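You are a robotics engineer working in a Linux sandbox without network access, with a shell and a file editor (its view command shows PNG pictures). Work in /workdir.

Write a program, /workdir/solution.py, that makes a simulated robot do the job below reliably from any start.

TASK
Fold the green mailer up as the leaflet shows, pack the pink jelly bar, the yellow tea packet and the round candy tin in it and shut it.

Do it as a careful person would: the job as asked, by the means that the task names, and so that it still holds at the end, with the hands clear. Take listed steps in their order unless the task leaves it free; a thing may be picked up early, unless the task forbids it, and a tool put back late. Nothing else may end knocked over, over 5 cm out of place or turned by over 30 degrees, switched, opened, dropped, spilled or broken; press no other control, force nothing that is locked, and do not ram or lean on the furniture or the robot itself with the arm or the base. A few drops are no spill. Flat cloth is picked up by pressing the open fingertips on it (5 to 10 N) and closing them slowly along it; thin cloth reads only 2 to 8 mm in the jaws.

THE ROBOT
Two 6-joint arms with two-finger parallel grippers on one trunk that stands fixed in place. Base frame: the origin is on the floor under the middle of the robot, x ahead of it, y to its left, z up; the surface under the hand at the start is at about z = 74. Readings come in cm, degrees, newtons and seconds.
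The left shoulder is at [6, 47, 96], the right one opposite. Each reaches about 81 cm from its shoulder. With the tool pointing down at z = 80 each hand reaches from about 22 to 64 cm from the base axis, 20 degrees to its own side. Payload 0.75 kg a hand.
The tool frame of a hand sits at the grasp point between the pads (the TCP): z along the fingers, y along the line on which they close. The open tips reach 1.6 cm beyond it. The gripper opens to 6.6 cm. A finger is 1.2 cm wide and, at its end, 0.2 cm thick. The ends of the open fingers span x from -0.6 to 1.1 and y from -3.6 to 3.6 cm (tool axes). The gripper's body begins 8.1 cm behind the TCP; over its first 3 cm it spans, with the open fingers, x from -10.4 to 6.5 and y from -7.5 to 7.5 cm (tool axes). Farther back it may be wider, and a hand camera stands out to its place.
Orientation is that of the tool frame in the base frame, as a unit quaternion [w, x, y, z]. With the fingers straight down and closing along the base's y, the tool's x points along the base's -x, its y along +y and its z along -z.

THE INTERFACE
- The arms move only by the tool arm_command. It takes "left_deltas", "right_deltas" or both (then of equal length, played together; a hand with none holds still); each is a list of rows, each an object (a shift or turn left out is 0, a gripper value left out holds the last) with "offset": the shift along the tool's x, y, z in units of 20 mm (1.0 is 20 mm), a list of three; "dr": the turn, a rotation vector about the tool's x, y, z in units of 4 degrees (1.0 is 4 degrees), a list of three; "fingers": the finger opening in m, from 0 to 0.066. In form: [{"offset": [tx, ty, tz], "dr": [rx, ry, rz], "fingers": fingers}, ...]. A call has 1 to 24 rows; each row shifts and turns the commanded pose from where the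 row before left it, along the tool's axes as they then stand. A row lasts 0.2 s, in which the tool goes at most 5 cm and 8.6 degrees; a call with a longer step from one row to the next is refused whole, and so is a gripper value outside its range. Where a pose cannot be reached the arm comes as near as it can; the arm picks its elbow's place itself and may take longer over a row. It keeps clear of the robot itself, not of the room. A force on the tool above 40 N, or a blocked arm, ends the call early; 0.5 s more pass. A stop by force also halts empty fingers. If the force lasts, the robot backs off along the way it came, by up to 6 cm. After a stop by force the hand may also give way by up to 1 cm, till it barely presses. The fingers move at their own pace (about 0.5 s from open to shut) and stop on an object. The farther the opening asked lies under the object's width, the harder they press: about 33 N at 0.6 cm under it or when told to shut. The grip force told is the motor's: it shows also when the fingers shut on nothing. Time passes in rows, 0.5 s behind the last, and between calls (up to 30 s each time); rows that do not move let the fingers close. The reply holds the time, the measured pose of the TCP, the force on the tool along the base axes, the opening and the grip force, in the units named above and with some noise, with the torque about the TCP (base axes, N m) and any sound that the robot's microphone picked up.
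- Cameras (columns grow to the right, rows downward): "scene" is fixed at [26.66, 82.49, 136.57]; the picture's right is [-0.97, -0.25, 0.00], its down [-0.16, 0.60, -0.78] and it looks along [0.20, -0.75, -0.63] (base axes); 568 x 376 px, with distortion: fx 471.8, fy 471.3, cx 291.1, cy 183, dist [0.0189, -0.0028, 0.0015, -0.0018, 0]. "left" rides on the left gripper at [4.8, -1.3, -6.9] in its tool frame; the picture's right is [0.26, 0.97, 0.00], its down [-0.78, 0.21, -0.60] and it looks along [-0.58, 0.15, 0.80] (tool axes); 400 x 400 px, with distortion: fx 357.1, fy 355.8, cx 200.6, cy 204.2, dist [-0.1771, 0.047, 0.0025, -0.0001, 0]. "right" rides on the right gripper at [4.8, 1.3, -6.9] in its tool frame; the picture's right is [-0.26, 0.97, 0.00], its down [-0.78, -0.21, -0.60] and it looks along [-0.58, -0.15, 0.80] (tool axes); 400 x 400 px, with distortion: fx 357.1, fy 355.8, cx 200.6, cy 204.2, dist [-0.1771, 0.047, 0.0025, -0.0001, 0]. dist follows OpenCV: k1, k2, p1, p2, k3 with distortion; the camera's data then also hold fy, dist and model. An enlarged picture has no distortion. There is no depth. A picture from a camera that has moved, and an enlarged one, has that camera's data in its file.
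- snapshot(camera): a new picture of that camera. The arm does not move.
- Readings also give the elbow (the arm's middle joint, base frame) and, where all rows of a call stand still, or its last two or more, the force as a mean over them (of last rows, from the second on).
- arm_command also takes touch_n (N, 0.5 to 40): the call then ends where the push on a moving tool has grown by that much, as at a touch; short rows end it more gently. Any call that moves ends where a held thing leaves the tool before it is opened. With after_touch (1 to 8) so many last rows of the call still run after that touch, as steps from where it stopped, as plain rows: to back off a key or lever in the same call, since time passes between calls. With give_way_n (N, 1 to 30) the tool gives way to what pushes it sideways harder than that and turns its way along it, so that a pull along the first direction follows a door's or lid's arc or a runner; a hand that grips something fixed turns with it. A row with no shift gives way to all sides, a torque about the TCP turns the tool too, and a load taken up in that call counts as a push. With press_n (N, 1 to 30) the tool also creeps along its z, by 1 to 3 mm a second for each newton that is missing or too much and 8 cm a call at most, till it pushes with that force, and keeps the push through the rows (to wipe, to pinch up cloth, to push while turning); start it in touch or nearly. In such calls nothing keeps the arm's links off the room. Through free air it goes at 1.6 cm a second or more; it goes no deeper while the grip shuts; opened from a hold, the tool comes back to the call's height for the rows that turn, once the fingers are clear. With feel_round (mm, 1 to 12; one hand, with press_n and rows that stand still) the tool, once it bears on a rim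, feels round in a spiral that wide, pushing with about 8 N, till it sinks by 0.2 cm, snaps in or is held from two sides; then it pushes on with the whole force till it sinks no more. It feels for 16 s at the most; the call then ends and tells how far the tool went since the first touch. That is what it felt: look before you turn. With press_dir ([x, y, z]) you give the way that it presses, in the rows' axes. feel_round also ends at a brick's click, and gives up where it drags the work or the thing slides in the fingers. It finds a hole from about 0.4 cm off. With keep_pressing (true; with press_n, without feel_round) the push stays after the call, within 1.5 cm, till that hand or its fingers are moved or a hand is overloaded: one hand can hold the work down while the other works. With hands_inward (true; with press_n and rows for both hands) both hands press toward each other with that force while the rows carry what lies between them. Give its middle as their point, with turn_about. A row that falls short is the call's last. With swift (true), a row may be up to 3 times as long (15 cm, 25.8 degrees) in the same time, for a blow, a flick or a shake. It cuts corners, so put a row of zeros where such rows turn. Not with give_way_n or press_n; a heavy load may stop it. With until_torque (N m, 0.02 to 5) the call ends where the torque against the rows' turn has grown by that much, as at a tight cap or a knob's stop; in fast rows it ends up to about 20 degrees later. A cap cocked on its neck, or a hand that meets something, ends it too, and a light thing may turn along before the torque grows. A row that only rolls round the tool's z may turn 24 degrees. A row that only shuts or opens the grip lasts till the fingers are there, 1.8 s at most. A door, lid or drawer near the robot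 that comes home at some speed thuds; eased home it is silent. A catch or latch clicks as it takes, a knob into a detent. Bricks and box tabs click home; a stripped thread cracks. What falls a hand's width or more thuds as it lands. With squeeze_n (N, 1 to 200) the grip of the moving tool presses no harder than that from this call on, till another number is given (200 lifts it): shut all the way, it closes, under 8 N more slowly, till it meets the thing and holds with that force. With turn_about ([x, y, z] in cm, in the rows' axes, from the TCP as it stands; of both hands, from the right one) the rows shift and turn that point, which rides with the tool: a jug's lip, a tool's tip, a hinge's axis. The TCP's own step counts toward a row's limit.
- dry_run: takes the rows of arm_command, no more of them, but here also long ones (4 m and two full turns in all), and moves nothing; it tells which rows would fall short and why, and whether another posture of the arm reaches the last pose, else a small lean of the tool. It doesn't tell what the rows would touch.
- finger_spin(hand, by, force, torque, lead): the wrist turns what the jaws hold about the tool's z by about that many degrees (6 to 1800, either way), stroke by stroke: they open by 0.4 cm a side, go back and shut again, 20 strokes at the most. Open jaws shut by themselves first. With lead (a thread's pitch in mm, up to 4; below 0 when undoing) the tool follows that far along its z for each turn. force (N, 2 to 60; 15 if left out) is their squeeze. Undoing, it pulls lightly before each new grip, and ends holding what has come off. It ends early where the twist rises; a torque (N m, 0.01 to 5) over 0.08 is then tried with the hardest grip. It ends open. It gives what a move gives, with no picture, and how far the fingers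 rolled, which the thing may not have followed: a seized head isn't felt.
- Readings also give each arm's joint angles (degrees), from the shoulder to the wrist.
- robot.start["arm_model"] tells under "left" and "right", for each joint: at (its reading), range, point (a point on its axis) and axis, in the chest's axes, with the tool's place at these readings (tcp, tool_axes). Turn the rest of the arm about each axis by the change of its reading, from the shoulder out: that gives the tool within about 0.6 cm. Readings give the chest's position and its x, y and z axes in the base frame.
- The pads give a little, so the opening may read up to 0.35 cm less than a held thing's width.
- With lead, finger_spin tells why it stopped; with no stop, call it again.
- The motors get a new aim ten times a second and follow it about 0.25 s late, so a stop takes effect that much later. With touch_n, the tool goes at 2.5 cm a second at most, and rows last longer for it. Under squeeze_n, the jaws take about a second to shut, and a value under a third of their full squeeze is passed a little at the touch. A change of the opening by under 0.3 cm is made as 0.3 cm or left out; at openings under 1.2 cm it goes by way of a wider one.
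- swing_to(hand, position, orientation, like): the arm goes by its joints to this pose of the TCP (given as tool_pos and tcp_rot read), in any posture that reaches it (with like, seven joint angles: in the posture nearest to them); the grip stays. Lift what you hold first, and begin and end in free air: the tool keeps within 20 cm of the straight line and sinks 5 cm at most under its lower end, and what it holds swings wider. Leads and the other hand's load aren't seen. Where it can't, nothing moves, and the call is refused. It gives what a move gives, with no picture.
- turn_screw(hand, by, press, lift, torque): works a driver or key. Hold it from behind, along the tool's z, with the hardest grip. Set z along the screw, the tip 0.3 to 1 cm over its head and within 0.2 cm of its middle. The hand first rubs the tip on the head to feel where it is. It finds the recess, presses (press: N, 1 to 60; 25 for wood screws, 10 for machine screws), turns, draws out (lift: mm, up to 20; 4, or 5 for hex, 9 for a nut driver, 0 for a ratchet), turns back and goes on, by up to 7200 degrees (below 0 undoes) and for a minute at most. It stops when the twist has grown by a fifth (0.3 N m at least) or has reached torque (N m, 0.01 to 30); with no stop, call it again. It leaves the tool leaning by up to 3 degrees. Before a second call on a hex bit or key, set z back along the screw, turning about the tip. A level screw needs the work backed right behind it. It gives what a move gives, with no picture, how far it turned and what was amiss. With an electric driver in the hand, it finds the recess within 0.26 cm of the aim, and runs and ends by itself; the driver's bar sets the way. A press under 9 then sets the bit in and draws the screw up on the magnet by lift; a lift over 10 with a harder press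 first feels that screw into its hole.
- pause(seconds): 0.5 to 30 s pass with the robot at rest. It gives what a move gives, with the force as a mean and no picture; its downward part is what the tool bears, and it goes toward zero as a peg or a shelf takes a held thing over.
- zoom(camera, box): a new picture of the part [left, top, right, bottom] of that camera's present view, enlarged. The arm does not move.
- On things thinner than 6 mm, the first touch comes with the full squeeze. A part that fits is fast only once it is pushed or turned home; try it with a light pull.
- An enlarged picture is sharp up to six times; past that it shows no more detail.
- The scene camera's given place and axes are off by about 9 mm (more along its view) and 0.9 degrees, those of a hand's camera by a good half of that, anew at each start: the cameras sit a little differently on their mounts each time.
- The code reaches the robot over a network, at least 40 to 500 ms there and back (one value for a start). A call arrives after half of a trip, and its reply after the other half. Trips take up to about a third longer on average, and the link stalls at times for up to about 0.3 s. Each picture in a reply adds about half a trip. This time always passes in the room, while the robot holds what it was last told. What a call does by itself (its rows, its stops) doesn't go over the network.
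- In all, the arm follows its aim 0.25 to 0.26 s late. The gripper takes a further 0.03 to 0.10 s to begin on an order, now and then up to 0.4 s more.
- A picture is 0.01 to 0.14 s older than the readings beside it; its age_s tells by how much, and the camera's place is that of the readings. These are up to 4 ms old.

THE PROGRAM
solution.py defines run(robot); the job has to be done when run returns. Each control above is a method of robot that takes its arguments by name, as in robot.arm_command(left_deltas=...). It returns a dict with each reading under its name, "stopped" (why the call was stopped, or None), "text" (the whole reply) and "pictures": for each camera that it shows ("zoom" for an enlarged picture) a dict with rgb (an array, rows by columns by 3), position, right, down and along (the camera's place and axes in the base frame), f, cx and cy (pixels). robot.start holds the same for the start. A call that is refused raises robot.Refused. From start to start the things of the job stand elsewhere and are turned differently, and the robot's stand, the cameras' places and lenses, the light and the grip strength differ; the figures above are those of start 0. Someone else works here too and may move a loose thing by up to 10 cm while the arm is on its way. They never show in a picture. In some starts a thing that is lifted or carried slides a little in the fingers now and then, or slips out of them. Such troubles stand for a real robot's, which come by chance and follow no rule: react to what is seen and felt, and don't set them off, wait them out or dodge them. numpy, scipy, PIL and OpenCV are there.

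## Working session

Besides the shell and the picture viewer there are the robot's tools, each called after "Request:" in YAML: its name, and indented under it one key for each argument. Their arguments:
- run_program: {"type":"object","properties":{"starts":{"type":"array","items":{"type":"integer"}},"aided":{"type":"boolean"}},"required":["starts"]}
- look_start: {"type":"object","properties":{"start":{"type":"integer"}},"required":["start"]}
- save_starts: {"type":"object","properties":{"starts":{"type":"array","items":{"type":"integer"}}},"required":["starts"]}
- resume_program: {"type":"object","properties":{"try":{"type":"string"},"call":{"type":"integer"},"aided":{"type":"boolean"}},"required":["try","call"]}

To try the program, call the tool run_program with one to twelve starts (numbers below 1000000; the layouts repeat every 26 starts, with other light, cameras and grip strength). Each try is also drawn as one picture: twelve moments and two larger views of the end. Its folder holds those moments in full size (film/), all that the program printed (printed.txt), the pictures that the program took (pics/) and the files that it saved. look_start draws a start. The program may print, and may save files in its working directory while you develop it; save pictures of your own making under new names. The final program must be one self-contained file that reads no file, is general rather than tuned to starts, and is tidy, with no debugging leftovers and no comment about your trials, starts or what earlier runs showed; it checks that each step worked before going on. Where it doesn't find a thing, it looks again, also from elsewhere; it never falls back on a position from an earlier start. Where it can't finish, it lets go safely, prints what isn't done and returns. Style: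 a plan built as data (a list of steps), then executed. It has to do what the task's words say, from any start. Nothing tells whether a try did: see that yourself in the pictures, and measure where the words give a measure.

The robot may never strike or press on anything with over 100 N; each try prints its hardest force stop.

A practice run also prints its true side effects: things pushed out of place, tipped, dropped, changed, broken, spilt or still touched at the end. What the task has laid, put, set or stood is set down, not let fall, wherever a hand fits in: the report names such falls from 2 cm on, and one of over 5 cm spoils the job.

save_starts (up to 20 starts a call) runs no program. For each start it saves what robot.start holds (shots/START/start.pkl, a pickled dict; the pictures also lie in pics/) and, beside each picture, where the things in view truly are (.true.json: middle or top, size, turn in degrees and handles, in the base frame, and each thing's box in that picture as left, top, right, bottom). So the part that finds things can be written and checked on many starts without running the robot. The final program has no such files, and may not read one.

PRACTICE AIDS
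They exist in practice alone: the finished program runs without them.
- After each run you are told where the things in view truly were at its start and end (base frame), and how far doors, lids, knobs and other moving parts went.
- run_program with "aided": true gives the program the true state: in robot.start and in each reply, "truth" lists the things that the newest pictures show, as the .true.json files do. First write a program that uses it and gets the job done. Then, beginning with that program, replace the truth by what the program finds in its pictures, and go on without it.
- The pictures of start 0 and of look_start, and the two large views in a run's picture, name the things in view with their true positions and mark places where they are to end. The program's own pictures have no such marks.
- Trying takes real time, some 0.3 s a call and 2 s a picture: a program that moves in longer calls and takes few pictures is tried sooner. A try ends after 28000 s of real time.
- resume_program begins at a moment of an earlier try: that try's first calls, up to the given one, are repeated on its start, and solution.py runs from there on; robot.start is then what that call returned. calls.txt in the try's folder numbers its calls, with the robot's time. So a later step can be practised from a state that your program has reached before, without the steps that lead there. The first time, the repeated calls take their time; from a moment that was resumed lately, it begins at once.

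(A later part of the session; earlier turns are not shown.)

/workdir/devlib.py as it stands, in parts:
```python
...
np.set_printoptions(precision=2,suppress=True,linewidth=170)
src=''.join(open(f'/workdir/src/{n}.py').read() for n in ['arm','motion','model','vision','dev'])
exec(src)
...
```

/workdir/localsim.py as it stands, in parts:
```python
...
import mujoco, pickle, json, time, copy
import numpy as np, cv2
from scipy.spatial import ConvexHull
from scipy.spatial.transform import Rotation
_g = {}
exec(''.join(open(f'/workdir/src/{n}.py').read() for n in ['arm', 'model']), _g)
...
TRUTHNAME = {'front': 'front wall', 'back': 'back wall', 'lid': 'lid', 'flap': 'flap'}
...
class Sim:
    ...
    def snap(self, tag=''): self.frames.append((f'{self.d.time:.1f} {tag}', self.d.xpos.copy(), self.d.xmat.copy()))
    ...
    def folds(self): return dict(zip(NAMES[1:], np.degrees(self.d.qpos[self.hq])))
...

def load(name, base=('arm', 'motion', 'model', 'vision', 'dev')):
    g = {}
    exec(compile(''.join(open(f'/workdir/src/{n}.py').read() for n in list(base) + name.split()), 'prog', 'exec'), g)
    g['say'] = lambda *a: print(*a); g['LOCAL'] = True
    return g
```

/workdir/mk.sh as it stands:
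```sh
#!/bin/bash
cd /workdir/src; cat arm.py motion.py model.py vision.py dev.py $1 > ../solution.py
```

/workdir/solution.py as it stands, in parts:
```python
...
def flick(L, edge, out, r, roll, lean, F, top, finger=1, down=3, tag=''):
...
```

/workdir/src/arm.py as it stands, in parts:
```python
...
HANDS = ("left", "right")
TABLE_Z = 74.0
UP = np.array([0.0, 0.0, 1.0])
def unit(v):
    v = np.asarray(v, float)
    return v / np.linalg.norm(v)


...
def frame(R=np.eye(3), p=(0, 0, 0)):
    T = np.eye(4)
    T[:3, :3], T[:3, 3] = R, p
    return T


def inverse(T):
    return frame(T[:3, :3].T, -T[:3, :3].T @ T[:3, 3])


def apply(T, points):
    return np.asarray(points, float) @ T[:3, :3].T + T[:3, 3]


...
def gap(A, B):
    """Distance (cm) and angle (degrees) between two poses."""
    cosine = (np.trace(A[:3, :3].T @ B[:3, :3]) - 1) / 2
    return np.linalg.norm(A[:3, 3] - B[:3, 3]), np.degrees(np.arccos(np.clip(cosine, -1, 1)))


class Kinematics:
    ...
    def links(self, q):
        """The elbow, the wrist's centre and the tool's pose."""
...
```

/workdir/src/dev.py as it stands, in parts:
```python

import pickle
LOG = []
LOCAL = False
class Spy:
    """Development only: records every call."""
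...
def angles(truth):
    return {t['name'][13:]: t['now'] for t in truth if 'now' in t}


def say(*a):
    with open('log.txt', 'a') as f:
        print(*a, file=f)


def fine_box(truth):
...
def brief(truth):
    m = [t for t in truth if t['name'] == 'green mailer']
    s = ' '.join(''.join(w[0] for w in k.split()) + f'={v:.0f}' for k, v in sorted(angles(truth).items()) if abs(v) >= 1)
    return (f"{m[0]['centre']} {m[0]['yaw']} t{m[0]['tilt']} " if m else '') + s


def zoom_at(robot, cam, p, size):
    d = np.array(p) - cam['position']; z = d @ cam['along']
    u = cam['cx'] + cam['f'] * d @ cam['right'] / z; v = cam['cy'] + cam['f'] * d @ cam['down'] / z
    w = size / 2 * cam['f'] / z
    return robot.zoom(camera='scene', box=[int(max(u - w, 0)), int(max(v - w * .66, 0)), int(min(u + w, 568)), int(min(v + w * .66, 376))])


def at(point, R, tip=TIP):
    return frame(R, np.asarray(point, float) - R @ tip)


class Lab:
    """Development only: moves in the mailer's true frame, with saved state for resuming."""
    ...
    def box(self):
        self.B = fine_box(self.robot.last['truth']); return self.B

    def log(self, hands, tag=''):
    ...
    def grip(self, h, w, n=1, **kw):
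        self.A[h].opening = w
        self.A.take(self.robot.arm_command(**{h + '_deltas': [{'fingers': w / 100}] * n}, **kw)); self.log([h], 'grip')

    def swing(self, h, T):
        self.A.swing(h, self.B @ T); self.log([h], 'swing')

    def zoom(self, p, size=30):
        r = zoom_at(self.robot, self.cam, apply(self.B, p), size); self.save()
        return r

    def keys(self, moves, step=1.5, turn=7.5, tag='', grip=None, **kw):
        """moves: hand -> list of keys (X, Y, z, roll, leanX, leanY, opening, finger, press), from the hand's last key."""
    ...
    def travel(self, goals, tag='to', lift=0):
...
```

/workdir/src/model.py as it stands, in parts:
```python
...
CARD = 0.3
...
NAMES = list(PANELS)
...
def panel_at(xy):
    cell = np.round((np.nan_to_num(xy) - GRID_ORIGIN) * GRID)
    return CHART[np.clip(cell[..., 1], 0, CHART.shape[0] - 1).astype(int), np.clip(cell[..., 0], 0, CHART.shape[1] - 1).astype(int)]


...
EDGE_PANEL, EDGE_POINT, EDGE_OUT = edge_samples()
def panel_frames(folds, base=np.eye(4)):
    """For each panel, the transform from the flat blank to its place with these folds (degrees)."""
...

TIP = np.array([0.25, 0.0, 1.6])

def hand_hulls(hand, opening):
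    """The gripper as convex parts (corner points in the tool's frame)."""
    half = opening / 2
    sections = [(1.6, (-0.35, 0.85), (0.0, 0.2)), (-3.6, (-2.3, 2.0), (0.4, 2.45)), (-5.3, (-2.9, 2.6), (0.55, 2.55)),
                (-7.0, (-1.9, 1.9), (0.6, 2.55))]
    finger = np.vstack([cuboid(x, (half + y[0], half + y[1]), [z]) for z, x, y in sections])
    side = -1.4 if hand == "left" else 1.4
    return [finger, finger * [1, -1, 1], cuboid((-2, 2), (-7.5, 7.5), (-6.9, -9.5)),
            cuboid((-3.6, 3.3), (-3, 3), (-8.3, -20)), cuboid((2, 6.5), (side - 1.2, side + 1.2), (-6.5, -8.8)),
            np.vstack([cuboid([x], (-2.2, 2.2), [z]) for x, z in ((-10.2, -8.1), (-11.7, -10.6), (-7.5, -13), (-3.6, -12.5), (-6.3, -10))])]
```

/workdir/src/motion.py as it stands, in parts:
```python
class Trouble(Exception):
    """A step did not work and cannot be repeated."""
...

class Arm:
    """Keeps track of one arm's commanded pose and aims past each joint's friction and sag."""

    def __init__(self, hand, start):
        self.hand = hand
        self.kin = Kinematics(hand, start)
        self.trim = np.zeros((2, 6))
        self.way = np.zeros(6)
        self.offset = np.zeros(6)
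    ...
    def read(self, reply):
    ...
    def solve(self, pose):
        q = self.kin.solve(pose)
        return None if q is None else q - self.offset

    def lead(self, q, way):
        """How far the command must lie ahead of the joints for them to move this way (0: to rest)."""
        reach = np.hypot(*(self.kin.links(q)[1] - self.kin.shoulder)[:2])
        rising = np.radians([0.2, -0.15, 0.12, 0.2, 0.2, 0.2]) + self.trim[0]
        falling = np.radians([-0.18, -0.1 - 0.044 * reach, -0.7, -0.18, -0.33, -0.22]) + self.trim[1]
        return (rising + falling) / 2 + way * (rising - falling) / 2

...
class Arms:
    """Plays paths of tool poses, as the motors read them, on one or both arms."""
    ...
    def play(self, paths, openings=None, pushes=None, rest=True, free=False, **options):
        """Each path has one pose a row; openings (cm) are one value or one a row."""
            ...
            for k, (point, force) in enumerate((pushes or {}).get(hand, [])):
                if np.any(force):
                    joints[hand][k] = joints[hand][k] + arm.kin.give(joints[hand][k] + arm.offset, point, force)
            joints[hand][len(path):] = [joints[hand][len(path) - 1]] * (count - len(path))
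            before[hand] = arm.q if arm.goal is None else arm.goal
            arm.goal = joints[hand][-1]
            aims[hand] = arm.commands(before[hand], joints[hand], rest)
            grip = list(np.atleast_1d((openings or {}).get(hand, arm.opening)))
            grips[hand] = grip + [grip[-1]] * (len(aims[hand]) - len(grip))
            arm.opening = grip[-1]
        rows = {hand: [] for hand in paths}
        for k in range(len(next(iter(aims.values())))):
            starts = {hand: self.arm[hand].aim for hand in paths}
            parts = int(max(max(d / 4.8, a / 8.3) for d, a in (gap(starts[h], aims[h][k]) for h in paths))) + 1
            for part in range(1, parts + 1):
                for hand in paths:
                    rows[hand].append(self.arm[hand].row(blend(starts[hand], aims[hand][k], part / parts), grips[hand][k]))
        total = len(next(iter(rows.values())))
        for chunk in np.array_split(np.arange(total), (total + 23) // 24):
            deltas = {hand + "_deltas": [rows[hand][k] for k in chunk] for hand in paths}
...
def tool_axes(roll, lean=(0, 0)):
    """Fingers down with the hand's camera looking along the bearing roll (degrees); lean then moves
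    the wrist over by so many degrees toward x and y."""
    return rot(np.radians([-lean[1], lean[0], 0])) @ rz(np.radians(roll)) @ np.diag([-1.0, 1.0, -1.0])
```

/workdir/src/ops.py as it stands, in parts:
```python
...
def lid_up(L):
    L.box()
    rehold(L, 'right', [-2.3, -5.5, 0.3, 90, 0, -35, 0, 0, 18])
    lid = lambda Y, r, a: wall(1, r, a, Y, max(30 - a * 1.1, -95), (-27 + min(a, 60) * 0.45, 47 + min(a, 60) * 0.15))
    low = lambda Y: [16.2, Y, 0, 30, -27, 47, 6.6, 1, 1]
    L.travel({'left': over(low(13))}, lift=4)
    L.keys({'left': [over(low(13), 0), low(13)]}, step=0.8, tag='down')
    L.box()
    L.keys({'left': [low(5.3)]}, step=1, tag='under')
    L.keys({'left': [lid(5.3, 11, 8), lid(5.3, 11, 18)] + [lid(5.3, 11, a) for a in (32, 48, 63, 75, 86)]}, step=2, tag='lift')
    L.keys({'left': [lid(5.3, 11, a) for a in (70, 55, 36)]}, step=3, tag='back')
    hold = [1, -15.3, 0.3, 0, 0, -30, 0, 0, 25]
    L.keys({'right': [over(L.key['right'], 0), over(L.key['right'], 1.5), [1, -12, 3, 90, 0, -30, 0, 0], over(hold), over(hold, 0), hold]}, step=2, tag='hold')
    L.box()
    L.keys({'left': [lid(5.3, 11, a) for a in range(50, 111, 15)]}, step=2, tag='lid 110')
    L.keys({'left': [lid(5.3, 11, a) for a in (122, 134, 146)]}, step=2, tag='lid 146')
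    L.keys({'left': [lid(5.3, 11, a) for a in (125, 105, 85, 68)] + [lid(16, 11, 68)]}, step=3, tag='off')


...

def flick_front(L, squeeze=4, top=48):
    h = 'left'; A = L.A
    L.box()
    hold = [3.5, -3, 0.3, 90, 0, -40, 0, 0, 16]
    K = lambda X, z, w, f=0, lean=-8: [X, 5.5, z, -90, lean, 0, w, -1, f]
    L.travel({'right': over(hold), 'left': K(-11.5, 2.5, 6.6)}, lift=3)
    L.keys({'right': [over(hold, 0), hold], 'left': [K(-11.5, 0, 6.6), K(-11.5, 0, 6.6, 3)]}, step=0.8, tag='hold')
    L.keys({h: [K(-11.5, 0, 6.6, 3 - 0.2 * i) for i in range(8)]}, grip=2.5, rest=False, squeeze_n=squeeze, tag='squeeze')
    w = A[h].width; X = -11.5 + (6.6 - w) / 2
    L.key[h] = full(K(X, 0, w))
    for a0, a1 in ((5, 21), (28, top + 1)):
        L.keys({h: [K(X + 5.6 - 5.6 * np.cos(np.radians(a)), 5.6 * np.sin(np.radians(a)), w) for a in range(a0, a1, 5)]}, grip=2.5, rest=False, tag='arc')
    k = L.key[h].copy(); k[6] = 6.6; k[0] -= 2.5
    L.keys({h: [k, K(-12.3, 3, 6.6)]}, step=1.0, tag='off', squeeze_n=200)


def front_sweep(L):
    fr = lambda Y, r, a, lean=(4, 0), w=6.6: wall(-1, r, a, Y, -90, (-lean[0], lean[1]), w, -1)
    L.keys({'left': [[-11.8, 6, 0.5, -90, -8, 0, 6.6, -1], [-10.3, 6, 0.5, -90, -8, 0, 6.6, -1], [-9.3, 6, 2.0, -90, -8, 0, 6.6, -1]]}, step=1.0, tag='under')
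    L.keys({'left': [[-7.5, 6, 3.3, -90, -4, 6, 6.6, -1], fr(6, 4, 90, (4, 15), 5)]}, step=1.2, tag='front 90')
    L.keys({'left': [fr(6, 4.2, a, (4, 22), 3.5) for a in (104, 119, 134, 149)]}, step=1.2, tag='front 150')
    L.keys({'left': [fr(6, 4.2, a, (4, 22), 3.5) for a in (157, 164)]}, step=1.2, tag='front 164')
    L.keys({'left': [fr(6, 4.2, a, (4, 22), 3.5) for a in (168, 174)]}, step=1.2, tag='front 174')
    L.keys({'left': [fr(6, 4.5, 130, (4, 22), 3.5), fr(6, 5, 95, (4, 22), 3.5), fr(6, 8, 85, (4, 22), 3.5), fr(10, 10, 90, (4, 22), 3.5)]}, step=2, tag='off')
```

Request:
resume_program:
  try: "018_start6"
  call: 21
  aided: true

```text
start 6: the program crashed; ended at 122 s after 40 calls; force stops 1, the hardest at 40 N; side effects: gift is still touched; picture: runs/019_start6/film.png
truly, at the start (base frame, cm): green mailer middle [32.1, 3.1, 74.1], turned -98.0 degrees; pink jelly bar middle [38.9, -23.8, 75.8], turned -78.0 degrees; green mailer inside top [32.5, 3.0, 74.3], turned -98.0 degrees; yellow tea packet middle [46.3, -22.3, 75.8], turned -78.0 degrees; round candy tin middle [30.6, -25.5, 75.8], turned -78.0 degrees; preserves board middle [38.3, -24.0, 74.4], turned -78.0 degrees; green mailer back wall middle [40.1, 2.0, 74.1], turned to -0.0 degrees (shut 90.0, open 0.0); green mailer left back ear middle [41.3, 12.1, 74.1], turned to 0.0 degrees (shut 90.0, open 0.0); green mailer front wall middle [24.2, 4.2, 74.1], turned to -0.0 degrees (shut 90.0, open 0.0); green mailer left outer wall middle [33.6, 14.2, 74.1], turned to -0.0 degrees (shut 90.0, open 0.0); green mailer right inner wall middle [29.7, -14.4, 74.1], turned to -0.0 degrees (shut 90.0, open 0.0); green mailer right back ear middle [38.5, -8.1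, 74.1], turned to 0.0 degrees (shut 90.0, open 0.0); green mailer right outer wall middle [30.6, -8.1, 74.1], turned to -0.0 degrees (shut 90.0, open 0.0); green mailer lid middle [47.9, 0.9, 74.1], turned to -0.0 degrees (shut 90.0, open 0.0); green mailer left wall top middle [34.1, 17.4, 74.1], turned to -0.0 degrees (shut 90.0, open 0.0); green mailer left front ear middle [25.7, 14.3, 74.1], turned to -0.0 degrees (shut 90.0, open 0.0)
truly, at the end (base frame, cm): green mailer middle [32.4, 18.0, 74.1], turned -109.0 degrees; pink jelly bar middle [38.9, -23.8, 75.8], turned -78.0 degrees; yellow tea packet middle [46.3, -22.3, 75.8], turned -78.0 degrees; round candy tin middle [30.6, -25.5, 75.8], turned -78.0 degrees; green mailer left front ear middle [28.3, 30.2, 74.2], turned to 0.0 degrees (shut 90.0, open 0.0); green mailer front wall middle [24.8, 20.6, 74.2], turned to 0.1 degrees (shut 90.0, open 0.0); green mailer right outer wall middle [28.6, 7.3, 74.2], turned to 0.7 degrees (shut 90.0, open 0.0); green mailer left outer wall middle [36.1, 28.6, 74.2], turned to 0.3 degrees (shut 90.0, open 0.0); green mailer right front ear middle [21.5, 10.9, 74.2], turned to 0.1 degrees (shut 90.0, open 0.0); green mailer left wall top middle [37.2, 31.6, 74.2], turned to -0.1 degrees (shut 90.0, open 0.0); green mailer right wall top middle [27.6, 4.3, 74.2], turned to -0.0 degrees (shut 90.0, open 0.0); green mailer back wall middle [40.0, 15.3, 74.2], turned to 0.1 degrees (shut 90.0, open 0.0); green mailer right back ear middle [36.4, 5.7, 74.2], turned to 0.3 degrees (shut 90.0, open 0.0); green mailer left inner wall middle [38.2, 34.6, 74.2], turned to -0.0 degrees (shut 90.0, open 0.0); green mailer right inner wall middle [26.5, 1.3, 74.3], turned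 to 0.0 degrees (shut 90.0, open 0.0); green mailer left back ear middle [43.2, 25.0, 74.2], turned to 0.4 degrees (shut 90.0, open 0.0)
truly, parts that move: green mailer back wall turns from 90 (shut) to 0 (open) degrees: -0 at the start, -0 to 0.3 on the way, 0.1 at the end; green mailer left back ear turns from 90 (shut) to 0 (open) degrees: 0 at the start, 0 to 0.4 on the way, 0.4 at the end; green mailer front wall turns from 90 (shut) to 0 (open) degrees: -0 at the start, -0 to 1.4 on the way, 0.1 at the end; green mailer left outer wall turns from 90 (shut) to 0 (open) degrees: -0 at the start, -0 to 0.5 on the way, 0.3 at the end; green mailer right inner wall turns from 90 (shut) to 0 (open) degrees: -0 at the start, -0 to -0 on the way, 0 at the end; green mailer right back ear turns from 90 (shut) to 0 (open) degrees: 0 at the start, 0 to 0.4 on the way, 0.3 at the end; green mailer right outer wall turns from 90 (shut) to 0 (open) degrees: -0 at the start, -0 to 0.9 on the way, 0.7 at the end; green mailer lid turns from 90 (shut) to 0 (open) degrees: -0 at the start, -0.2 to -0 on the way, -0.2 at the end
Traceback (most recent call last):
  File "solution.py", line 825, in run
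    flick(L, (-10.75, 5.5), (-1, 0), 5.6, -90, 10, F, 15, -1)
    ~~~~~^^^^^^^^^^^^^^^^^^^^^^^^^^^^^^^^^^^^^^^^^^^^^^^^^^^^
  File "solution.py", line 805, in flick
    L.travel({h: K(1.0, 1.5)})
    ~~~~~~~~^^^^^^^^^^^^^^^^^^
  File "solution.py", line 674, in travel
    self.A.play(paths, opens, free=True)
    ~~~~~~~~~~~^^^^^^^^^^^^^^^^^^^^^^^^^
  File "solution.py", line 251, in play
    raise Stopped(reply["stopped"] or "a hand fell short")
<run_path>.Stopped: stopped in row 15 (left hand): the force on the tool passed its limit at 40 N (the readings are from after the stop) (hand on the other arm); the commanded pose is now the measured one
```

```bash
cd /workdir; cat runs/019_start6/log.txt | grep -v " to " | sed 's/\] \[[^]]*\] w/] w/' | cut -c1-160
```

```text
22 50.6  l [-5.66  5.62  7.78] w6.59/0 [ 0  0 -7] [33.0, 18.5, 74.1] -113.0 t0   
23 54.7 hold r [-2.   -3.45  0.8 ]  w0.00/26 [ 3  8 16] [32.8, 18.0, 74.1] -113.0 t0   
25 60.7 push 12 3 l [-7.23 12.66  0.05] w6.59/1 [-3  8  6] [32.8, 18.0, 74.1] -113.0 t0   
26 62.2    arc l [-7.27 12.53  0.99] w6.59/1 [  2   8 -10] [32.7, 18.0, 74.1] -113.0 t0 lfe=12  
27 63.3    off l [-7.47 13.96  0.92] w6.59/0 [ 8 -4 -7] [32.7, 18.0, 74.1] -113.0 t0   
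29 67.2 push 12 6 l [-7.29 12.64  0.07] w6.59/0 [-5 14  4] [32.7, 18.0, 74.1] -113.0 t0   
30 68.7    arc l [-7.32 12.5   1.01] w6.59/1 [  6  11 -10] [32.7, 18.0, 74.1] -113.0 t0 lfe=12  
31 69.8    off l [-7.4  13.98  0.95] w6.59/0 [ 9 -5 -7] [32.7, 17.9, 74.1] -113.0 t0   
33 73.8 push 12 10 l [-7.2  12.66  0.03] w6.61/1 [-3 20  8] [32.7, 17.9, 74.1] -113.0 t0   
34 75.3    arc l [-7.44 12.45  0.88] w6.61/0 [  7  14 -10] [32.6, 17.9, 74.1] -112.0 t0 fw=1 lfe=10  
35 76.4    off l [-7.34 13.9   0.92] w6.59/0 [10 -5 -7] [32.6, 17.9, 74.1] -112.0 t0 fw=1  
37 80.6 push 30 3 l [-7.26 12.58  0.15] w6.59/0 [11  2 -5] [32.6, 17.9, 74.1] -112.0 t0 fw=1  
38 82.1    arc l [-7.58 12.05  1.02] w6.59/0 [ 10  -2 -10] [32.6, 17.9, 74.1] -112.0 t0   
39 83.2    off l [-7.25 13.9   1.05] w6.59/0 [-8  1  0] [32.6, 17.9, 74.1] -112.0 t0   
41 86.9 push 30 6 l [-7.37 12.57  0.16] w6.59/1 [ 8  8 -2] [32.6, 17.9, 74.1] -112.0 t0   
42 88.4    arc l [-7.95 11.62  1.08] w6.59/0 [  6  -1 -10] [32.5, 17.9, 74.1] -111.0 t0   
43 89.5    off l [-7.02 13.9   1.14] w6.59/0 [-8  1  3] [32.5, 17.9, 74.1] -111.0 t0   
45 93.8 push 30 10 l [-7.35 12.52  0.12] w6.61/0 [ 6 18  6] [32.5, 17.9, 74.1] -111.0 t0   
46 95.2    arc l [-7.57 12.23  1.32] w6.59/1 [13 12 -8] [32.4, 17.9, 74.1] -110.0 t0 lfe=15  
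47 96.5    off l [-6.97 14.13  1.24] w6.59/0 [-8  1  6] [32.4, 17.9, 74.1] -110.0 t0   
49 100.8 push 50 3 l [-7.19 12.53  0.26] w6.59/0 [ 6  0 -2] [32.4, 17.9, 74.1] -110.0 t0   
50 102.3    arc l [-7.46 11.97  1.21] w6.59/0 [  8   0 -11] [32.4, 17.9, 74.1] -110.0 t0   
51 103.3    off l [-7.2  13.94  1.26] w6.59/0 [-8 -1  4] [32.4, 17.9, 74.1] -110.0 t0   
53 107.2 push 50 6 l [-7.31 12.47  0.27] w6.59/0 [8 8 3] [32.4, 17.9, 74.1] -110.0 t0   
54 108.7    arc l [-7.26 12.3   1.36] w6.59/0 [13  9 -9] [32.4, 17.9, 74.1] -110.0 t0 lfe=13  
55 109.7    off l [-7.18 13.96  1.24] w6.59/0 [-8  0  5] [32.4, 17.9, 74.1] -110.0 t0   
57 113.8 push 50 10 l [-7.27 12.42  0.23] w6.59/0 [10 14  3] [32.4, 17.9, 74.1] -110.0 t0   
58 115.2    arc l [-8.01 11.01  1.51] w6.59/0 [  9  -1 -11] [32.3, 17.9, 74.1] -109.0 t0   
59 116.3    off l [-7.09 13.9   1.22] w6.59/0 [-8 -1  5] [32.3, 17.9, 74.1] -109.0 t0   
60 118.3  l [-7.53 13.97  5.02] w6.59/0 [ 5  0 -9] [32.3, 17.9, 74.1] -109.0 t0   
```

```bash
cd /workdir
python - <<'E'
s=open('/workdir/src/ops.py').read()
i=s.index('def flick_front'); j=s.index('def front_sweep')
s=s[:i]+'''def flick(L, h, edge, out, r, roll, finger, F, top, lean=10, down=3):
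    out = np.array(out, float)
    K = lambda d, z, f=0, p=0: [*(edge + out * d), z, roll, *(out * lean), 6.6, finger, f, *(-out * p)]
    L.box()
    L.travel({h: K(1.0, 1.5)})
    L.keys({h: [K(1.0, 0, down), K(0, 0, down, 2), K(0, 0, down, F)]}, step=0.5, rest=False, tag=f'push {F}')
    L.keys({h: [K(r * np.cos(np.radians(a)) - r, r * np.sin(np.radians(a)), 0, F) for a in np.linspace(0, top, int(top / 5) + 1)]}, rest=False, tag='arc')
    L.keys({h: [K(1.2, r * np.sin(np.radians(top)))]}, rest=False, tag='off')


'''+s[j:]
open('/workdir/src/ops.py','w').write(s)
E
cat > src/x_7.py <<'E'
def run(robot):
    L = Lab(robot, 6, ('018_start6', 21))
    for F in (8, 12):
        flick(L, 'left', (-10.75, 5.5), (-1, 0), 5.6, -90, -1, F, 45)
        if angles(L.robot.last['truth'])['front wall'] > 10: break
    else: return
    front_sweep(L)
    L.zoom([0, 0, 3], 40)
    lid_up(L)
    L.zoom([0, 0, 8], 45)
E
sed -i 's/\[-2.3, -5.5, 0.3, 90, 0, -35, 0, 0, 18\]/[-2.3, -5.5, 0.65, 90, 0, -35, 0, 0, 16]/; s/\[1, -15.3, 0.3, 0, 0, -30, 0, 0, 25\]/[1, -15.3, 0.4, 0, 0, -30, 0, 0, 20]/' src/ops.py; ./mk.sh "ops.py x_7.py"
```

```text
(no output)
```

Request:
resume_program:
  try: "018_start6"
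  call: 21
  aided: true

```text
start 6: the program ran to its end; ended at 65 s after 8 calls; force stops 1, the hardest at 40 N; side effects: gift is still touched; picture: runs/020_start6/film.png
truly, at the start (base frame, cm): green mailer middle [32.1, 3.1, 74.1], turned -98.0 degrees; pink jelly bar middle [38.9, -23.8, 75.8], turned -78.0 degrees; green mailer inside top [32.5, 3.0, 74.3], turned -98.0 degrees; yellow tea packet middle [46.3, -22.3, 75.8], turned -78.0 degrees; round candy tin middle [30.6, -25.5, 75.8], turned -78.0 degrees; preserves board middle [38.3, -24.0, 74.4], turned -78.0 degrees; green mailer back wall middle [40.1, 2.0, 74.1], turned to -0.0 degrees (shut 90.0, open 0.0); green mailer left back ear middle [41.3, 12.1, 74.1], turned to 0.0 degrees (shut 90.0, open 0.0); green mailer front wall middle [24.2, 4.2, 74.1], turned to -0.0 degrees (shut 90.0, open 0.0); green mailer left outer wall middle [33.6, 14.2, 74.1], turned to -0.0 degrees (shut 90.0, open 0.0); green mailer right inner wall middle [29.7, -14.4, 74.1], turned to -0.0 degrees (shut 90.0, open 0.0); green mailer right back ear middle [38.5, -8.1, 74.1], turned to 0.0 degrees (shut 90.0, open 0.0); green mailer right outer wall middle [30.6, -8.1, 74.1], turned to -0.0 degrees (shut 90.0, open 0.0); green mailer lid middle [47.9, 0.9, 74.1], turned to -0.0 degrees (shut 90.0, open 0.0); green mailer left wall top middle [34.1, 17.4, 74.1], turned to -0.0 degrees (shut 90.0, open 0.0); green mailer left front ear middle [25.7, 14.3, 74.1], turned to -0.0 degrees (shut 90.0, open 0.0)
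truly, at the end (base frame, cm): green mailer middle [34.7, 17.6, 74.1], turned -121.0 degrees; pink jelly bar middle [38.9, -23.8, 75.8], turned -78.0 degrees; green mailer inside top [35.1, 17.4, 74.3], turned -121.0 degrees; yellow tea packet middle [46.3, -22.3, 75.8], turned -78.0 degrees; green mailer back wall middle [41.7, 13.5, 74.2], turned to 0.0 degrees (shut 90.0, open 0.0); green mailer front wall middle [27.9, 21.7, 74.2], turned to 1.2 degrees (shut 90.0, open 0.0); green mailer right outer wall middle [29.0, 8.0, 74.2], turned to 0.1 degrees (shut 90.0, open 0.0); green mailer right back ear middle [36.3, 4.8, 74.2], turned to 0.3 degrees (shut 90.0, open 0.0); green mailer left front ear middle [33.2, 30.5, 74.2], turned to 0.0 degrees (shut 90.0, open 0.0); green mailer right wall top middle [27.3, 5.2, 74.2], turned to -0.0 degrees (shut 90.0, open 0.0); green mailer right front ear middle [22.7, 12.9, 74.2], turned to 0.0 degrees (shut 90.0, open 0.0); green mailer lid middle [48.4, 9.5, 74.2], turned to -0.1 degrees (shut 90.0, open 0.0); green mailer left outer wall middle [40.5, 27.3, 74.2], turned to 0.1 degrees (shut 90.0, open 0.0); green mailer right inner wall middle [25.7, 2.5, 74.2], turned to 0.0 degrees (shut 90.0, open 0.0); green mailer right lid wing middle [43.7, 1.5, 74.2], turned to 0.2 degrees (shut 90.0, open 0.0); green mailer left back ear middle [46.8, 22.4, 74.2], turned to 0.4 degrees (shut 90.0, open 0.0)
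truly, parts that move: green mailer back wall turns from 90 (shut) to 0 (open) degrees: -0 at the start, -0 to 0.2 on the way, 0 at the end; green mailer left back ear turns from 90 (shut) to 0 (open) degrees: 0 at the start, 0 to 0.4 on the way, 0.4 at the end; green mailer front wall turns from 90 (shut) to 0 (open) degrees: -0 at the start, -0 to 1.2 on the way, 1.2 at the end; green mailer left outer wall turns from 90 (shut) to 0 (open) degrees: -0 at the start, -0 to 0.9 on the way, 0.1 at the end; green mailer right inner wall turns from 90 (shut) to 0 (open) degrees: -0 at the start, -0 to -0 on the way, 0 at the end; green mailer right back ear turns from 90 (shut) to 0 (open) degrees: 0 at the start, 0 to 0.3 on the way, 0.3 at the end; green mailer right outer wall turns from 90 (shut) to 0 (open) degrees: -0 at the start, -0 to 0.3 on the way, 0.1 at the end; green mailer lid turns from 90 (shut) to 0 (open) degrees: -0 at the start, -0.2 to -0 on the way, -0.1 at the end
```

```bash
cd /workdir; cat > lg.sh <<'E'
#!/bin/bash
cat /workdir/runs/$1*/log.txt | sed 's/\] \[[^]]*\] w/] w/g; s/  */ /g' | cut -c1-${2:-200}
E
chmod +x lg.sh; ./lg.sh 020
```

```text
22 50.4 to l [-5.18 5.59 2.74] w6.59/0 [0 0 5] [33.0, 18.5, 74.1] -113.0 t0 
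23 52.7 push 8 l [-3.76 5.76 1.28] w6.59/1 [-16 17 4] [33.5, 18.3, 74.1] -116.0 t0 
24 55.4 arc l [-1.06 5.08 5.69] w6.59/0 [ -1 0 -10] [33.6, 18.2, 74.1] -117.0 t0 
25 56.5 off l [-5.54 5.61 4.91] w6.59/0 [ 8 -7 -10] [33.6, 18.2, 74.1] -117.0 t0 
26 58.2 to l [-5.13 5.55 2.81] w6.59/0 [-1 1 3] [33.6, 18.2, 74.1] -117.0 t0 
27 60.4 push 12 STOP stopped in row 8 (left hand): the force on the tool passed its limit at 40 N (the readings are from after the stop); the commanded pose is now the measured one l [-4.97 5.68 1.05]
28 63.3 arc l [-0.33 4.76 6.67] w6.59/0 [ -1 0 -11] [34.7, 17.6, 74.1] -121.0 t0 fw=1 
29 64.6 off l [-5.74 5.52 5.15] w6.59/0 [ 8 -7 -9] [34.7, 17.6, 74.1] -121.0 t0 fw=1 
```

```bash
cd /workdir
cat t_lay.py | head -40; python t_lay.py
```

```text
from devlib import *
for s in range(26):
    st=pickle.load(open(f'shots/{s}/start.pkl','rb'))
    T={}
    for c in ('left','right','scene'):
        for t in json.load(open(f'shots/{s}/pics/000_{c}.true.json'))['things']: T[t['name']]=t
    m=T['green mailer']; b=T.get('preserves board')
    if b is None: b=T.get('pink jelly bar') or T.get('round candy tin') or T.get('yellow tea packet')
    if b is None: print(s,m['centre'],m['yaw']+90,'no board'); continue
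    a=np.radians(b['yaw']); C=np.array(b['centre'][:2])+np.array([[i*6,j*12.5] for i in(1,-1) for j in(1,-1)])@rz(a)[:2,:2].T
    it=[T[n] for n in('pink jelly bar','yellow tea packet','round candy tin') if n in T]
    print(s,'mailer',m['centre'][:2],int(m['yaw']+90),b['name'][:4],b['centre'][:2],int(b['yaw']),'ymax %.1f at x %.0f, x %.0f..%.0f'%(C[:,1].max(),C[C[:,1].argmax(),0],C[:,0].min(),C[:,0].max()),'cam',np.round(st['pictures']['scene']['position']),[n for n in T if 'mailer' not in n and n not in('pink jelly bar','yellow tea packet','round candy tin','preserves board')],[int(i['yaw']) for i in it])
print(st['arm_model']['left']['range'],st['arm_model']['right']['range'])
0 mailer [44.8, 21.1] 12 pres [44.7, -14.3] -87 ymax -7.7 at x 57, x 32..57 cam [ 27.  82. 137.] [] [-87, -87, -87]
1 mailer [32.7, 6.1] -9 pres [41.0, -24.5] -90 ymax -18.5 at x 54, x 28..54 cam [ 34.  55. 150.] [] [-90, -90, -90]
2 mailer [36.0, 23.0] 5 pink [39.7, -14.1] -79 ymax -5.8 at x 51, x 26..53 cam [-46. -84. 191.] [] [-79, -79, -79]
3 mailer [37.0, 21.5] 11 pres [50.3, -9.2] 112 ymax 1.0 at x 60, x 36..64 cam [ 40.  83. 136.] [] [112, 112, 112]
4 mailer [38.6, 15.4] 12 pres [43.1, -19.2] -87 ymax -12.6 at x 55, x 30..56 cam [ 24.  69. 143.] [] [-87, -87, -87]
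5 mailer [33.8, 18.4] 31 pres [33.8, -18.4] -167 ymax -4.9 at x 37, x 25..42 cam [ 27.  65. 151.] [] [-167, -167, -167]
6 mailer [32.1, 3.1] -8 pres [38.3, -24.0] -78 ymax -15.5 at x 49, x 25..52 cam [ 24.  69. 133.] [] [-78, -78, -78]
7 mailer [38.7, 10.1] 33 pres [44.1, -21.8] 93 ymax -15.2 at x 56, x 31..57 cam [ 31.  72. 132.] [] [93, 93, 93]
8 mailer [39.0, 9.5] 17 pres [43.8, -27.6] -73 ymax -18.2 at x 54, x 30..58 cam [-10. -61. 182.] [] [-73, -73, -73]
9 mailer [32.5, 19.3] 6 pres [39.7, -17.4] 88 ymax -11.0 at x 27, x 27..52 cam [  2. 105. 149.] [] [88, 88, 88]
10 mailer [30.9, 19.2] -10 pres [36.5, -17.4] -93 ymax -10.8 at x 24, x 24..49 cam [-11. -36. 147.] [] [-93, -93, -93]
11 mailer [36.6, 8.9] 6 pres [42.0, -28.3] -12 ymax -14.8 at x 39, x 34..50 cam [ -9. -58. 188.] [] [-12, -12, -12]
12 mailer [32.1, 24.5] -4 pres [37.5, -12.6] -115 ymax -1.9 at x 29, x 24..51 cam [  4.  80. 131.] [] [-115, -115, -115]
13 mailer [33.6, 23.8] -39 pres [36.9, -11.6] -63 ymax -0.6 at x 45, x 23..51 cam [ 13.  84. 133.] [] [-63, -63, -63]
14 mailer [36.7, 11.2] 9 pink [44.5, -26.6] 71 ymax -16.9 at x 35, x 31..58 cam [ 15.  58. 147.] [] [71, 71, 71]
15 mailer [30.5, 4.7] -10 pres [36.0, -24.5] -90 ymax -18.5 at x 48, x 24..48 cam [ 18.  62. 136.] [] [-90, -90, -90]
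16 mailer [27.4, 8.4] 30 pink [36.2, -24.4] -82 ymax -16.7 at x 48, x 23..49 cam [ 15.  69. 134.] [] [-82, -82, -82]
17 mailer [32.2, 21.2] 27 pres [39.4, -9.2] -85 ymax -2.1 at x 51, x 26..52 cam [ 16.  79. 137.] [] [-85, -85, -85]
18 mailer [36.3, 14.2] -10 pink [40.5, -18.9] -83 ymax -11.4 at x 52, x 27..54 cam [-24. 109. 196.] [] [-83, -83, -83]
19 mailer [34.7, 3.8] 23 pres [35.3, -31.9] -109 ymax -22.2 at x 25, x 22..49 cam [ -9. -79. 176.] [] [-109, -109, -109]
20 mailer [28.5, 10.2] 1 pres [37.7, -22.1] -75 ymax -13.1 at x 48, x 24..51 cam [ 11.  68. 135.] [] [-75, -75, -75]
21 mailer [38.9, 12.0] 23 pres [41.0, -23.2] -107 ymax -13.8 at x 31, x 27..55 cam [ 32.  65. 146.] [] [-107, -107, -107]
22 mailer [29.1, 9.3] -32 pres [36.0, -19.5] -90 ymax -13.5 at x 48, x 24..48 cam [ -1. -39. 156.] [] [-90, -90, -90]
23 mailer [33.1, 18.1] -17 pres [36.1, -12.8] -66 ymax -2.2 at x 45, x 22..50 cam [  8.  96. 168.] [] [-66, -66, -66]
24 mailer [43.2, 17.4] 10 pres [46.0, -9.5] -90 ymax -3.5 at x 58, x 34..58 cam [-15. -41. 180.] [] [-90, -90, -90]
25 mailer [42.3, 19.7] -5 pres [51.5, -11.6] -74 ymax -2.4 at x 62, x 38..65 cam [ 20.  59. 155.] [] [-74, -74, -74]
[[-175.0, 175.0], [-104.0, 70.0], [0.0, 0.0], [2.0, 178.0], [-175.0, 175.0], [-105.0, 126.0], [-175.0, 175.0]] [[-175.0, 175.0], [-104.0, 70.0], [0.0, 0.0], [2.0, 178.0], [-175.0, 175.0], [-105.0, 126.0], [-175.0, 175.0]]
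```

```bash
cd /workdir; mkdir -p old; cp -r src old/src_ctx3; python - <<'E'
s=open('src/model.py').read()
s=s.replace('TIP = np.array([0.25, 0.0, 1.6])','TIP = np.array([0.25, 0.0, 1.78])').replace('sections = [(1.6, ','sections = [(1.78, ')
s+='''

def hull_planes(points):
    return np.unique(ConvexHull(points).equations.round(4), axis=0)


def wire(points, spacing=1.0):
    """Points along the edges of a convex body."""
    edges = {tuple(sorted(pair)) for face in ConvexHull(points).simplices for pair in combinations(face, 2)}
    return np.vstack([np.linspace(points[a], points[b], int(np.linalg.norm(points[a] - points[b]) / spacing) + 2)
                      for a, b in edges])


@lru_cache(None)
def hand_shape(hand, opening):
    """The gripper's parts as planes, its corners, and points on its edges."""
    hulls = hand_hulls(hand, opening)
    return [hull_planes(hull) for hull in hulls], np.vstack(hulls), np.vstack([wire(hull, 1.5) for hull in hulls])


def card_points(spacing=0.8):
    grid = np.stack(np.meshgrid(np.arange(-11, 26, spacing), np.arange(-21, 21, spacing)), axis=-1).reshape(-1, 2)
    flat = np.vstack([grid, EDGE_POINT[::2] - 0.1 * EDGE_OUT[::2]])
    return {name: np.insert(flat[panel_at(flat) == k], 2, CARD / 2, axis=1) for k, name in enumerate(NAMES)}


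CARD_POINTS = card_points()
'''
open('src/model.py','w').write(s)
s=open('src/arm.py').read()
s=s.replace('''import numpy as np
import cv2
from scipy.spatial.transform import Rotation
''','''from functools import lru_cache
from itertools import combinations, product

import cv2
import numpy as np
from scipy.spatial import ConvexHull
from scipy.spatial.transform import Rotation
''')
open('src/arm.py','w').write(s)
E
cat > src/cell.py <<'E'


# A key is one pose of a hand in the mailer's frame: the place of a fingertip (finger -1 or 1; 0 is midway between
# them), the hand's roll and lean, the opening, and the force with which the tip pushes.
POINT, ROLL, LEAN, OPENING, FINGER, PUSH = slice(0, 3), 3, slice(4, 6), 6, 7, slice(8, 11)
OPEN = 6.6


def key(point, roll=0, lean=(0, 0), opening=0, finger=0, push=(0, 0, 0)):
    return np.array([*point, roll, *lean, opening, finger, *push], float)


def moved(k, shift=(0, 0, 0), push=(0, 0, 0), opening=None):
    return key(k[POINT] + shift, k[ROLL], k[LEAN], k[OPENING] if opening is None else opening, k[FINGER], push)


def mirror(k, side):
    return k * [1, side, 1, side, 1, side, 1, side, 1, side, 1]


def key_pose(k):
    R = tool_axes(k[ROLL], k[LEAN])
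    return frame(R, k[POINT] - R @ (TIP + [0, k[FINGER] * k[OPENING] / 2, 0]))


def set_on(k, level, force=0):
    """The key raised or lowered till the fingers bear on this level."""
    lowest = apply(key_pose(k), np.vstack(hand_hulls("left", k[OPENING])[:2]))[:, 2].min()
    return moved(k, (0, 0, level - lowest), (0, 0, -force))


def between(a, b, step, turn):
    count = int(max(np.linalg.norm(b[POINT] - a[POINT]) / step, gap(key_pose(a), key_pose(b))[1] / turn,
                    abs(b[ROLL] - a[ROLL]) / turn, abs(b[OPENING] - a[OPENING]) / 1.6,
                    np.abs(b[PUSH] - a[PUSH]).max() / 6)) + 1
    return [a + (b - a) * (k + 1) / count for k in range(count)]


def other(hand):
    return HANDS[hand == "left"]


class Cell:
    """Both arms, what is known of the things on the table, and moves among them."""

    HOME = {"left": frame(tool_axes(0), (28, 42, 100)), "right": frame(tool_axes(0), (28, -30, 100))}

    def __init__(self, robot):
        self.robot = robot
        self.arms = Arms(robot)
        self.box = np.eye(4)
        self.folds = {}
        self.things = {}
        self.keys = {}
        self.leaflet_x = 59.0

    def obstacles(self, hand):
        frames = panel_frames(self.folds, self.box)
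        arm = self.arms[other(hand)]
        elbow, wrist, pose = arm.kin.links(arm.q + arm.offset)
        forearm = np.linspace(wrist, elbow, 12)[:, None] + 4 * np.vstack([np.eye(3), -np.eye(3)])
        body = apply(pose, hand_shape(arm.hand, round(arm.opening))[2])
        return np.vstack([apply(frames[name], points) for name, points in CARD_POINTS.items()]
                         + [body, forearm.reshape(-1, 3), *self.things.values()])

    def clearance(self, hand, pose, opening, cloud):
        planes, corners, _ = hand_shape(hand, round(2 * opening) / 2)
        local = apply(inverse(pose), cloud)
        local = local[(np.abs(local - [-2.5, 0, -9]) < [13, 11, 14]).all(axis=1)]
        x, _, z = apply(pose, corners).T
        gaps = [3.0, z.min() - TABLE_Z, (self.leaflet_x + 0.3 * (z - TABLE_Z) - x).min()]
        if len(local):
            gaps += [(local @ part[:, :3].T + part[:, 3]).max(axis=1).min() for part in planes]
        return min(gaps)

    def route(self, hand, goal, opening):
        """Joint paths through free air from where the hand is to a pose: away, across, and in."""
        arm, cloud = self.arms[hand], self.obstacles(hand)
        ends = [arm.q + arm.offset, arm.kin.solve(goal)]
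        if not arm.allows(ends[1], opening):
            raise Trouble(f"the {hand} hand does not reach")
        openings = [arm.opening, opening]

        def stretch(a, b):
            fine = [arm.kin.pose(a + (b - a) * t) for t in np.linspace(0, 1, 5)]
            count = int(4 * max(max(d / 3.8, t / 7.6) for d, t in map(gap, fine, fine[1:]))) + 1
            return list(np.linspace(a, b, count + 1)[1:])

        def free(a, b, widths, margins):
            count = 2 * len(stretch(a, b))
            for t in np.random.default_rng(0).permutation(count) + 1:
                q = a + (b - a) * t / count
                margin = margins[0] + (margins[1] - margins[0]) * t / count
                if any(not arm.allows(q, w) or self.clearance(hand, arm.kin.pose(q), w, cloud) < margin for w in widths):
                    return False
            return True

        gates = []
        for q, width in zip(ends, openings):
            pose = arm.kin.pose(q)
            near = min(self.clearance(hand, pose, width, cloud) - 0.3, 1.2)
            inward = unit((arm.kin.shoulder - pose[:3, 3]) * [1, 1, 0])
            shifts = [UP * up - pose[:3, 2] * back + inward * pull
                      for up, back, pull in product((0, 2.5, 6, 11, 17), (0, 3, 8), (0, 6))]
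            tries = [(np.linalg.norm(s), arm.kin.solve(frame(pose[:3, :3], pose[:3, 3] + s))) for s in shifts]
            gates.append([(cost, gate) for cost, gate in tries
                          if arm.allows(gate, width) and free(q, gate, [width], (min(near, 0.3), 1.2))])
        pairs = sorted(product(*gates), key=lambda pair: pair[0][0] + pair[1][0])
        for middle in ([], [arm.kin.solve(self.HOME[hand])]):
            for (_, first), (_, last) in pairs:
                stops = [first, *middle, last]
                if all(free(a, b, set(openings), (1.2, 1.2)) for a, b in zip(stops, stops[1:])):
                    away = stretch(ends[0], first) if first is not ends[0] else []
                    across = sum((stretch(a, b) for a, b in zip(stops, stops[1:])), [])
                    path = away + across + stretch(last, ends[1])
                    return [arm.kin.pose(q) for q in path], [openings[0]] * len(away) + [opening]
        raise Trouble(f"the {hand} hand finds no free way")

    def travel(self, hand, k):
        path, openings = self.route(hand, self.box @ key_pose(k), k[OPENING])
        self.keys[hand] = k
        self.arms.play({hand: path}, {hand: openings}, free=True)

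    def park(self, hand, opening=OPEN):
        path, openings = self.route(hand, self.HOME[hand], opening)
        self.arms.play({hand: path}, {hand: openings}, free=True)

    def follow(self, hand, keys, step=1.5, turn=7.5, grip=None, rest=False, **options):
        """Move from the hand's last key through these, pushing as they say."""
        rows = []
        for k in keys:
            rows += between(self.keys[hand], k, step, turn)
            self.keys[hand] = k
        self.arms.play({hand: [self.box @ key_pose(k) for k in rows]},
                       {hand: [k[OPENING] for k in rows] if grip is None else grip},
                       {hand: [(apply(self.box, k[POINT]), self.box[:3, :3] @ k[PUSH]) for k in rows]}, rest, **options)
E
python - <<'E'
s=open('/workdir/src/motion.py').read()
s=s.replace('''    def lead(self, q, way):''','''    def allows(self, q, opening):
        """Whether the robot takes an aim for these true joint angles: in range and clear of its own body."""
        if q is None or np.abs(q[[3, 5]] - self.offset[[3, 5]]).max() > np.radians(170) or q[4] > np.radians(120):
            return False
        return off_body(self.hand, self.kin.pose(q - self.offset), opening, 0.6)

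    def lead(self, q, way):''')
s=s.replace('''class Arm:''','''def off_body(hand, pose, opening, margin=0.0):
    x, _, z = apply(pose, hand_shape(hand, np.ceil(opening))[2]).T
    return not np.any((x < 17.8 + margin) & (z < 83.8 + margin))


class Arm:''',1)
s=s.replace('''        rows = {hand: [] for hand in paths}
''','''            if not all(off_body(hand, aim, width) for aim, width in zip(aims[hand], grips[hand])):
                arm.goal = None
                raise Trouble(f"the {hand} hand would meet the robot")
            arm.opening = grip[-1]
        rows = {hand: [] for hand in paths}
''').replace('''(len(aims[hand]) - len(grip))
            arm.opening = grip[-1]
''','''(len(aims[hand]) - len(grip))
''')
open('/workdir/src/motion.py','w').write(s)
s=open('/workdir/src/dev.py').read()
i=s.index('def at(point'); s=s[:i]
s+='''TRUTHNAME = {'front wall': 'front', 'back wall': 'back', 'lid': 'lid', 'flap': 'flap', 'tuck flap': 'flap'}
for s_ in ('left', 'right'):
    TRUTHNAME.update({s_ + ' front ear': s_ + ' front ear', s_ + ' back ear': s_ + ' back ear', s_ + ' lid wing': s_ + ' wing', s_ + ' outer wall': s_ + ' outer', s_ + ' wall top': s_ + ' top', s_ + ' inner wall': s_ + ' inner'})


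class Lab(Cell):
    """Development only: uses the true state, logs, and saves its state for resuming."""
    OFFSETS = {6: ([-0.2, -0.6, 0.6, 0.3, -0.2, 1.9], [-0.1, -0.3, 0.4, 1, -0.6, 2.3]),
               1: ([-0.2, 0.8, -1.1, 0.7, 1.4, -2.0], [-1.6, -0.3, 0.1, 4.8, 0.4, 2.4])}

    def __init__(self, robot, start, resume=None):
        np.set_printoptions(precision=2, suppress=True, linewidth=200)
        super().__init__(Spy(robot)); A = self.arms
        self.states = {}
        if resume and not LOCAL:
            self.states = pickle.load(open(f'/workdir/runs/{resume[0]}/state.pkl', 'rb'))
            self.cam, self.box, arms, self.keys, *rest = self.states[resume[1]]
            if rest: self.folds = rest[0]
            self.robot.n = resume[1]
            for h in HANDS:
                A[h].aim, A[h].way, A[h].trim, A[h].opening, A[h].offset, A[h].goal = arms[h]
        else:
            self.cam = {k: v for k, v in robot.start['pictures']['scene'].items() if k != 'rgb'}
            if LOCAL: start = None
            for h, o in zip(HANDS, self.OFFSETS.get(start, ([0] * 6, [0] * 6))): A[h].offset = np.radians(o)
            for h in HANDS: A.swing(h, frame(A[h].pose[:3, :3], A[h].pose[:3, 3] + [0, 0, 1.0]))
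            self.look()

    def save(self):
        A = self.arms
        if LOCAL: return
        self.states[self.robot.n] = (self.cam, self.box, {h: (A[h].aim.copy(), A[h].way.copy(), A[h].trim.copy(), A[h].opening, A[h].offset, A[h].goal) for h in HANDS}, dict(self.keys), dict(self.folds))
        pickle.dump(self.states, open('state.pkl', 'wb'))

    def look(self):
        t = self.robot.last['truth']
        self.box = fine_box(t); self.folds.update({TRUTHNAME[k]: v for k, v in angles(t).items()})

    def log(self, h, tag=''):
        r = self.robot.last; self.folds.update({TRUTHNAME[k]: v for k, v in angles(r['truth']).items()}); self.save()
        w = self.arms[h].width / 2; T = inverse(self.box) @ self.arms[h].true; f = self.keys[h][FINGER] if h in self.keys else 0
        say(self.robot.n, r['time'], tag, h[0], apply(T, TIP + [0, f * w, 0]), f'w{2*w:.2f}/{r[h + "_gripper_force"]:.0f}', np.round(self.box[:3, :3].T @ self.arms[h].force).astype(int), brief(r['truth']), r.get('touch', ''), 'CLICK' if 'click' in r['text'] else '')
        if LOCAL: self.robot.r.snap(f'{self.robot.n} {tag}')

    def zoom(self, p=(0, 0, 3), size=35):
        r = zoom_at(self.robot, self.cam, apply(self.box, p), size); self.save()
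        return r

    def follow(self, hand, keys, *a, **kw):
        tag = sys._getframe(1).f_code.co_name
        try: super().follow(hand, keys, *a, **kw)
        except Stopped as e: tag += ' STOP'
        self.log(hand, tag)

    def travel(self, hand, k):
        super().travel(hand, k); self.log(hand, 'to')

    def park(self, hand, *a):
        super().park(hand, *a); self.log(hand, 'park')
'''
s=s.replace('import pickle','import pickle, sys')
open('/workdir/src/dev.py','w').write(s)
E
sed -i 's/cat arm.py motion.py model.py vision.py dev.py/cat arm.py model.py motion.py cell.py vision.py dev.py/' mk.sh
sed -i "s/base=('arm', 'motion', 'model', 'vision', 'dev')/base=('arm', 'model', 'motion', 'cell', 'vision', 'dev')/" localsim.py
sed -i "s/\['arm','motion','model','vision','dev'\]/['arm','model','motion','cell','vision','dev']/" devlib.py
cat > lg.sh <<'E'
#!/bin/bash
cat /workdir/runs/$1*/log.txt | sed 's/  */ /g; s/\[ /[/g' | cut -c1-${2:-200}
E
grep -o '"name": "[^"]*"' shots/*/pics/*.true.json | sed 's/.*name": //' | sort | uniq -c
```

```text
     75 "green mailer back wall"
     75 "green mailer front wall"
     78 "green mailer inside"
     63 "green mailer left back ear"
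     57 "green mailer left front ear"
     15 "green mailer left inner wall"
      9 "green mailer left lid wing"
     75 "green mailer left outer wall"
     45 "green mailer left wall top"
     30 "green mailer lid"
     66 "green mailer right back ear"
     57 "green mailer right front ear"
     63 "green mailer right inner wall"
     21 "green mailer right lid wing"
     75 "green mailer right outer wall"
     66 "green mailer right wall top"
     78 "green mailer"
     78 "pink jelly bar"
     66 "preserves board"
     78 "round candy tin"
     78 "yellow tea packet"
```

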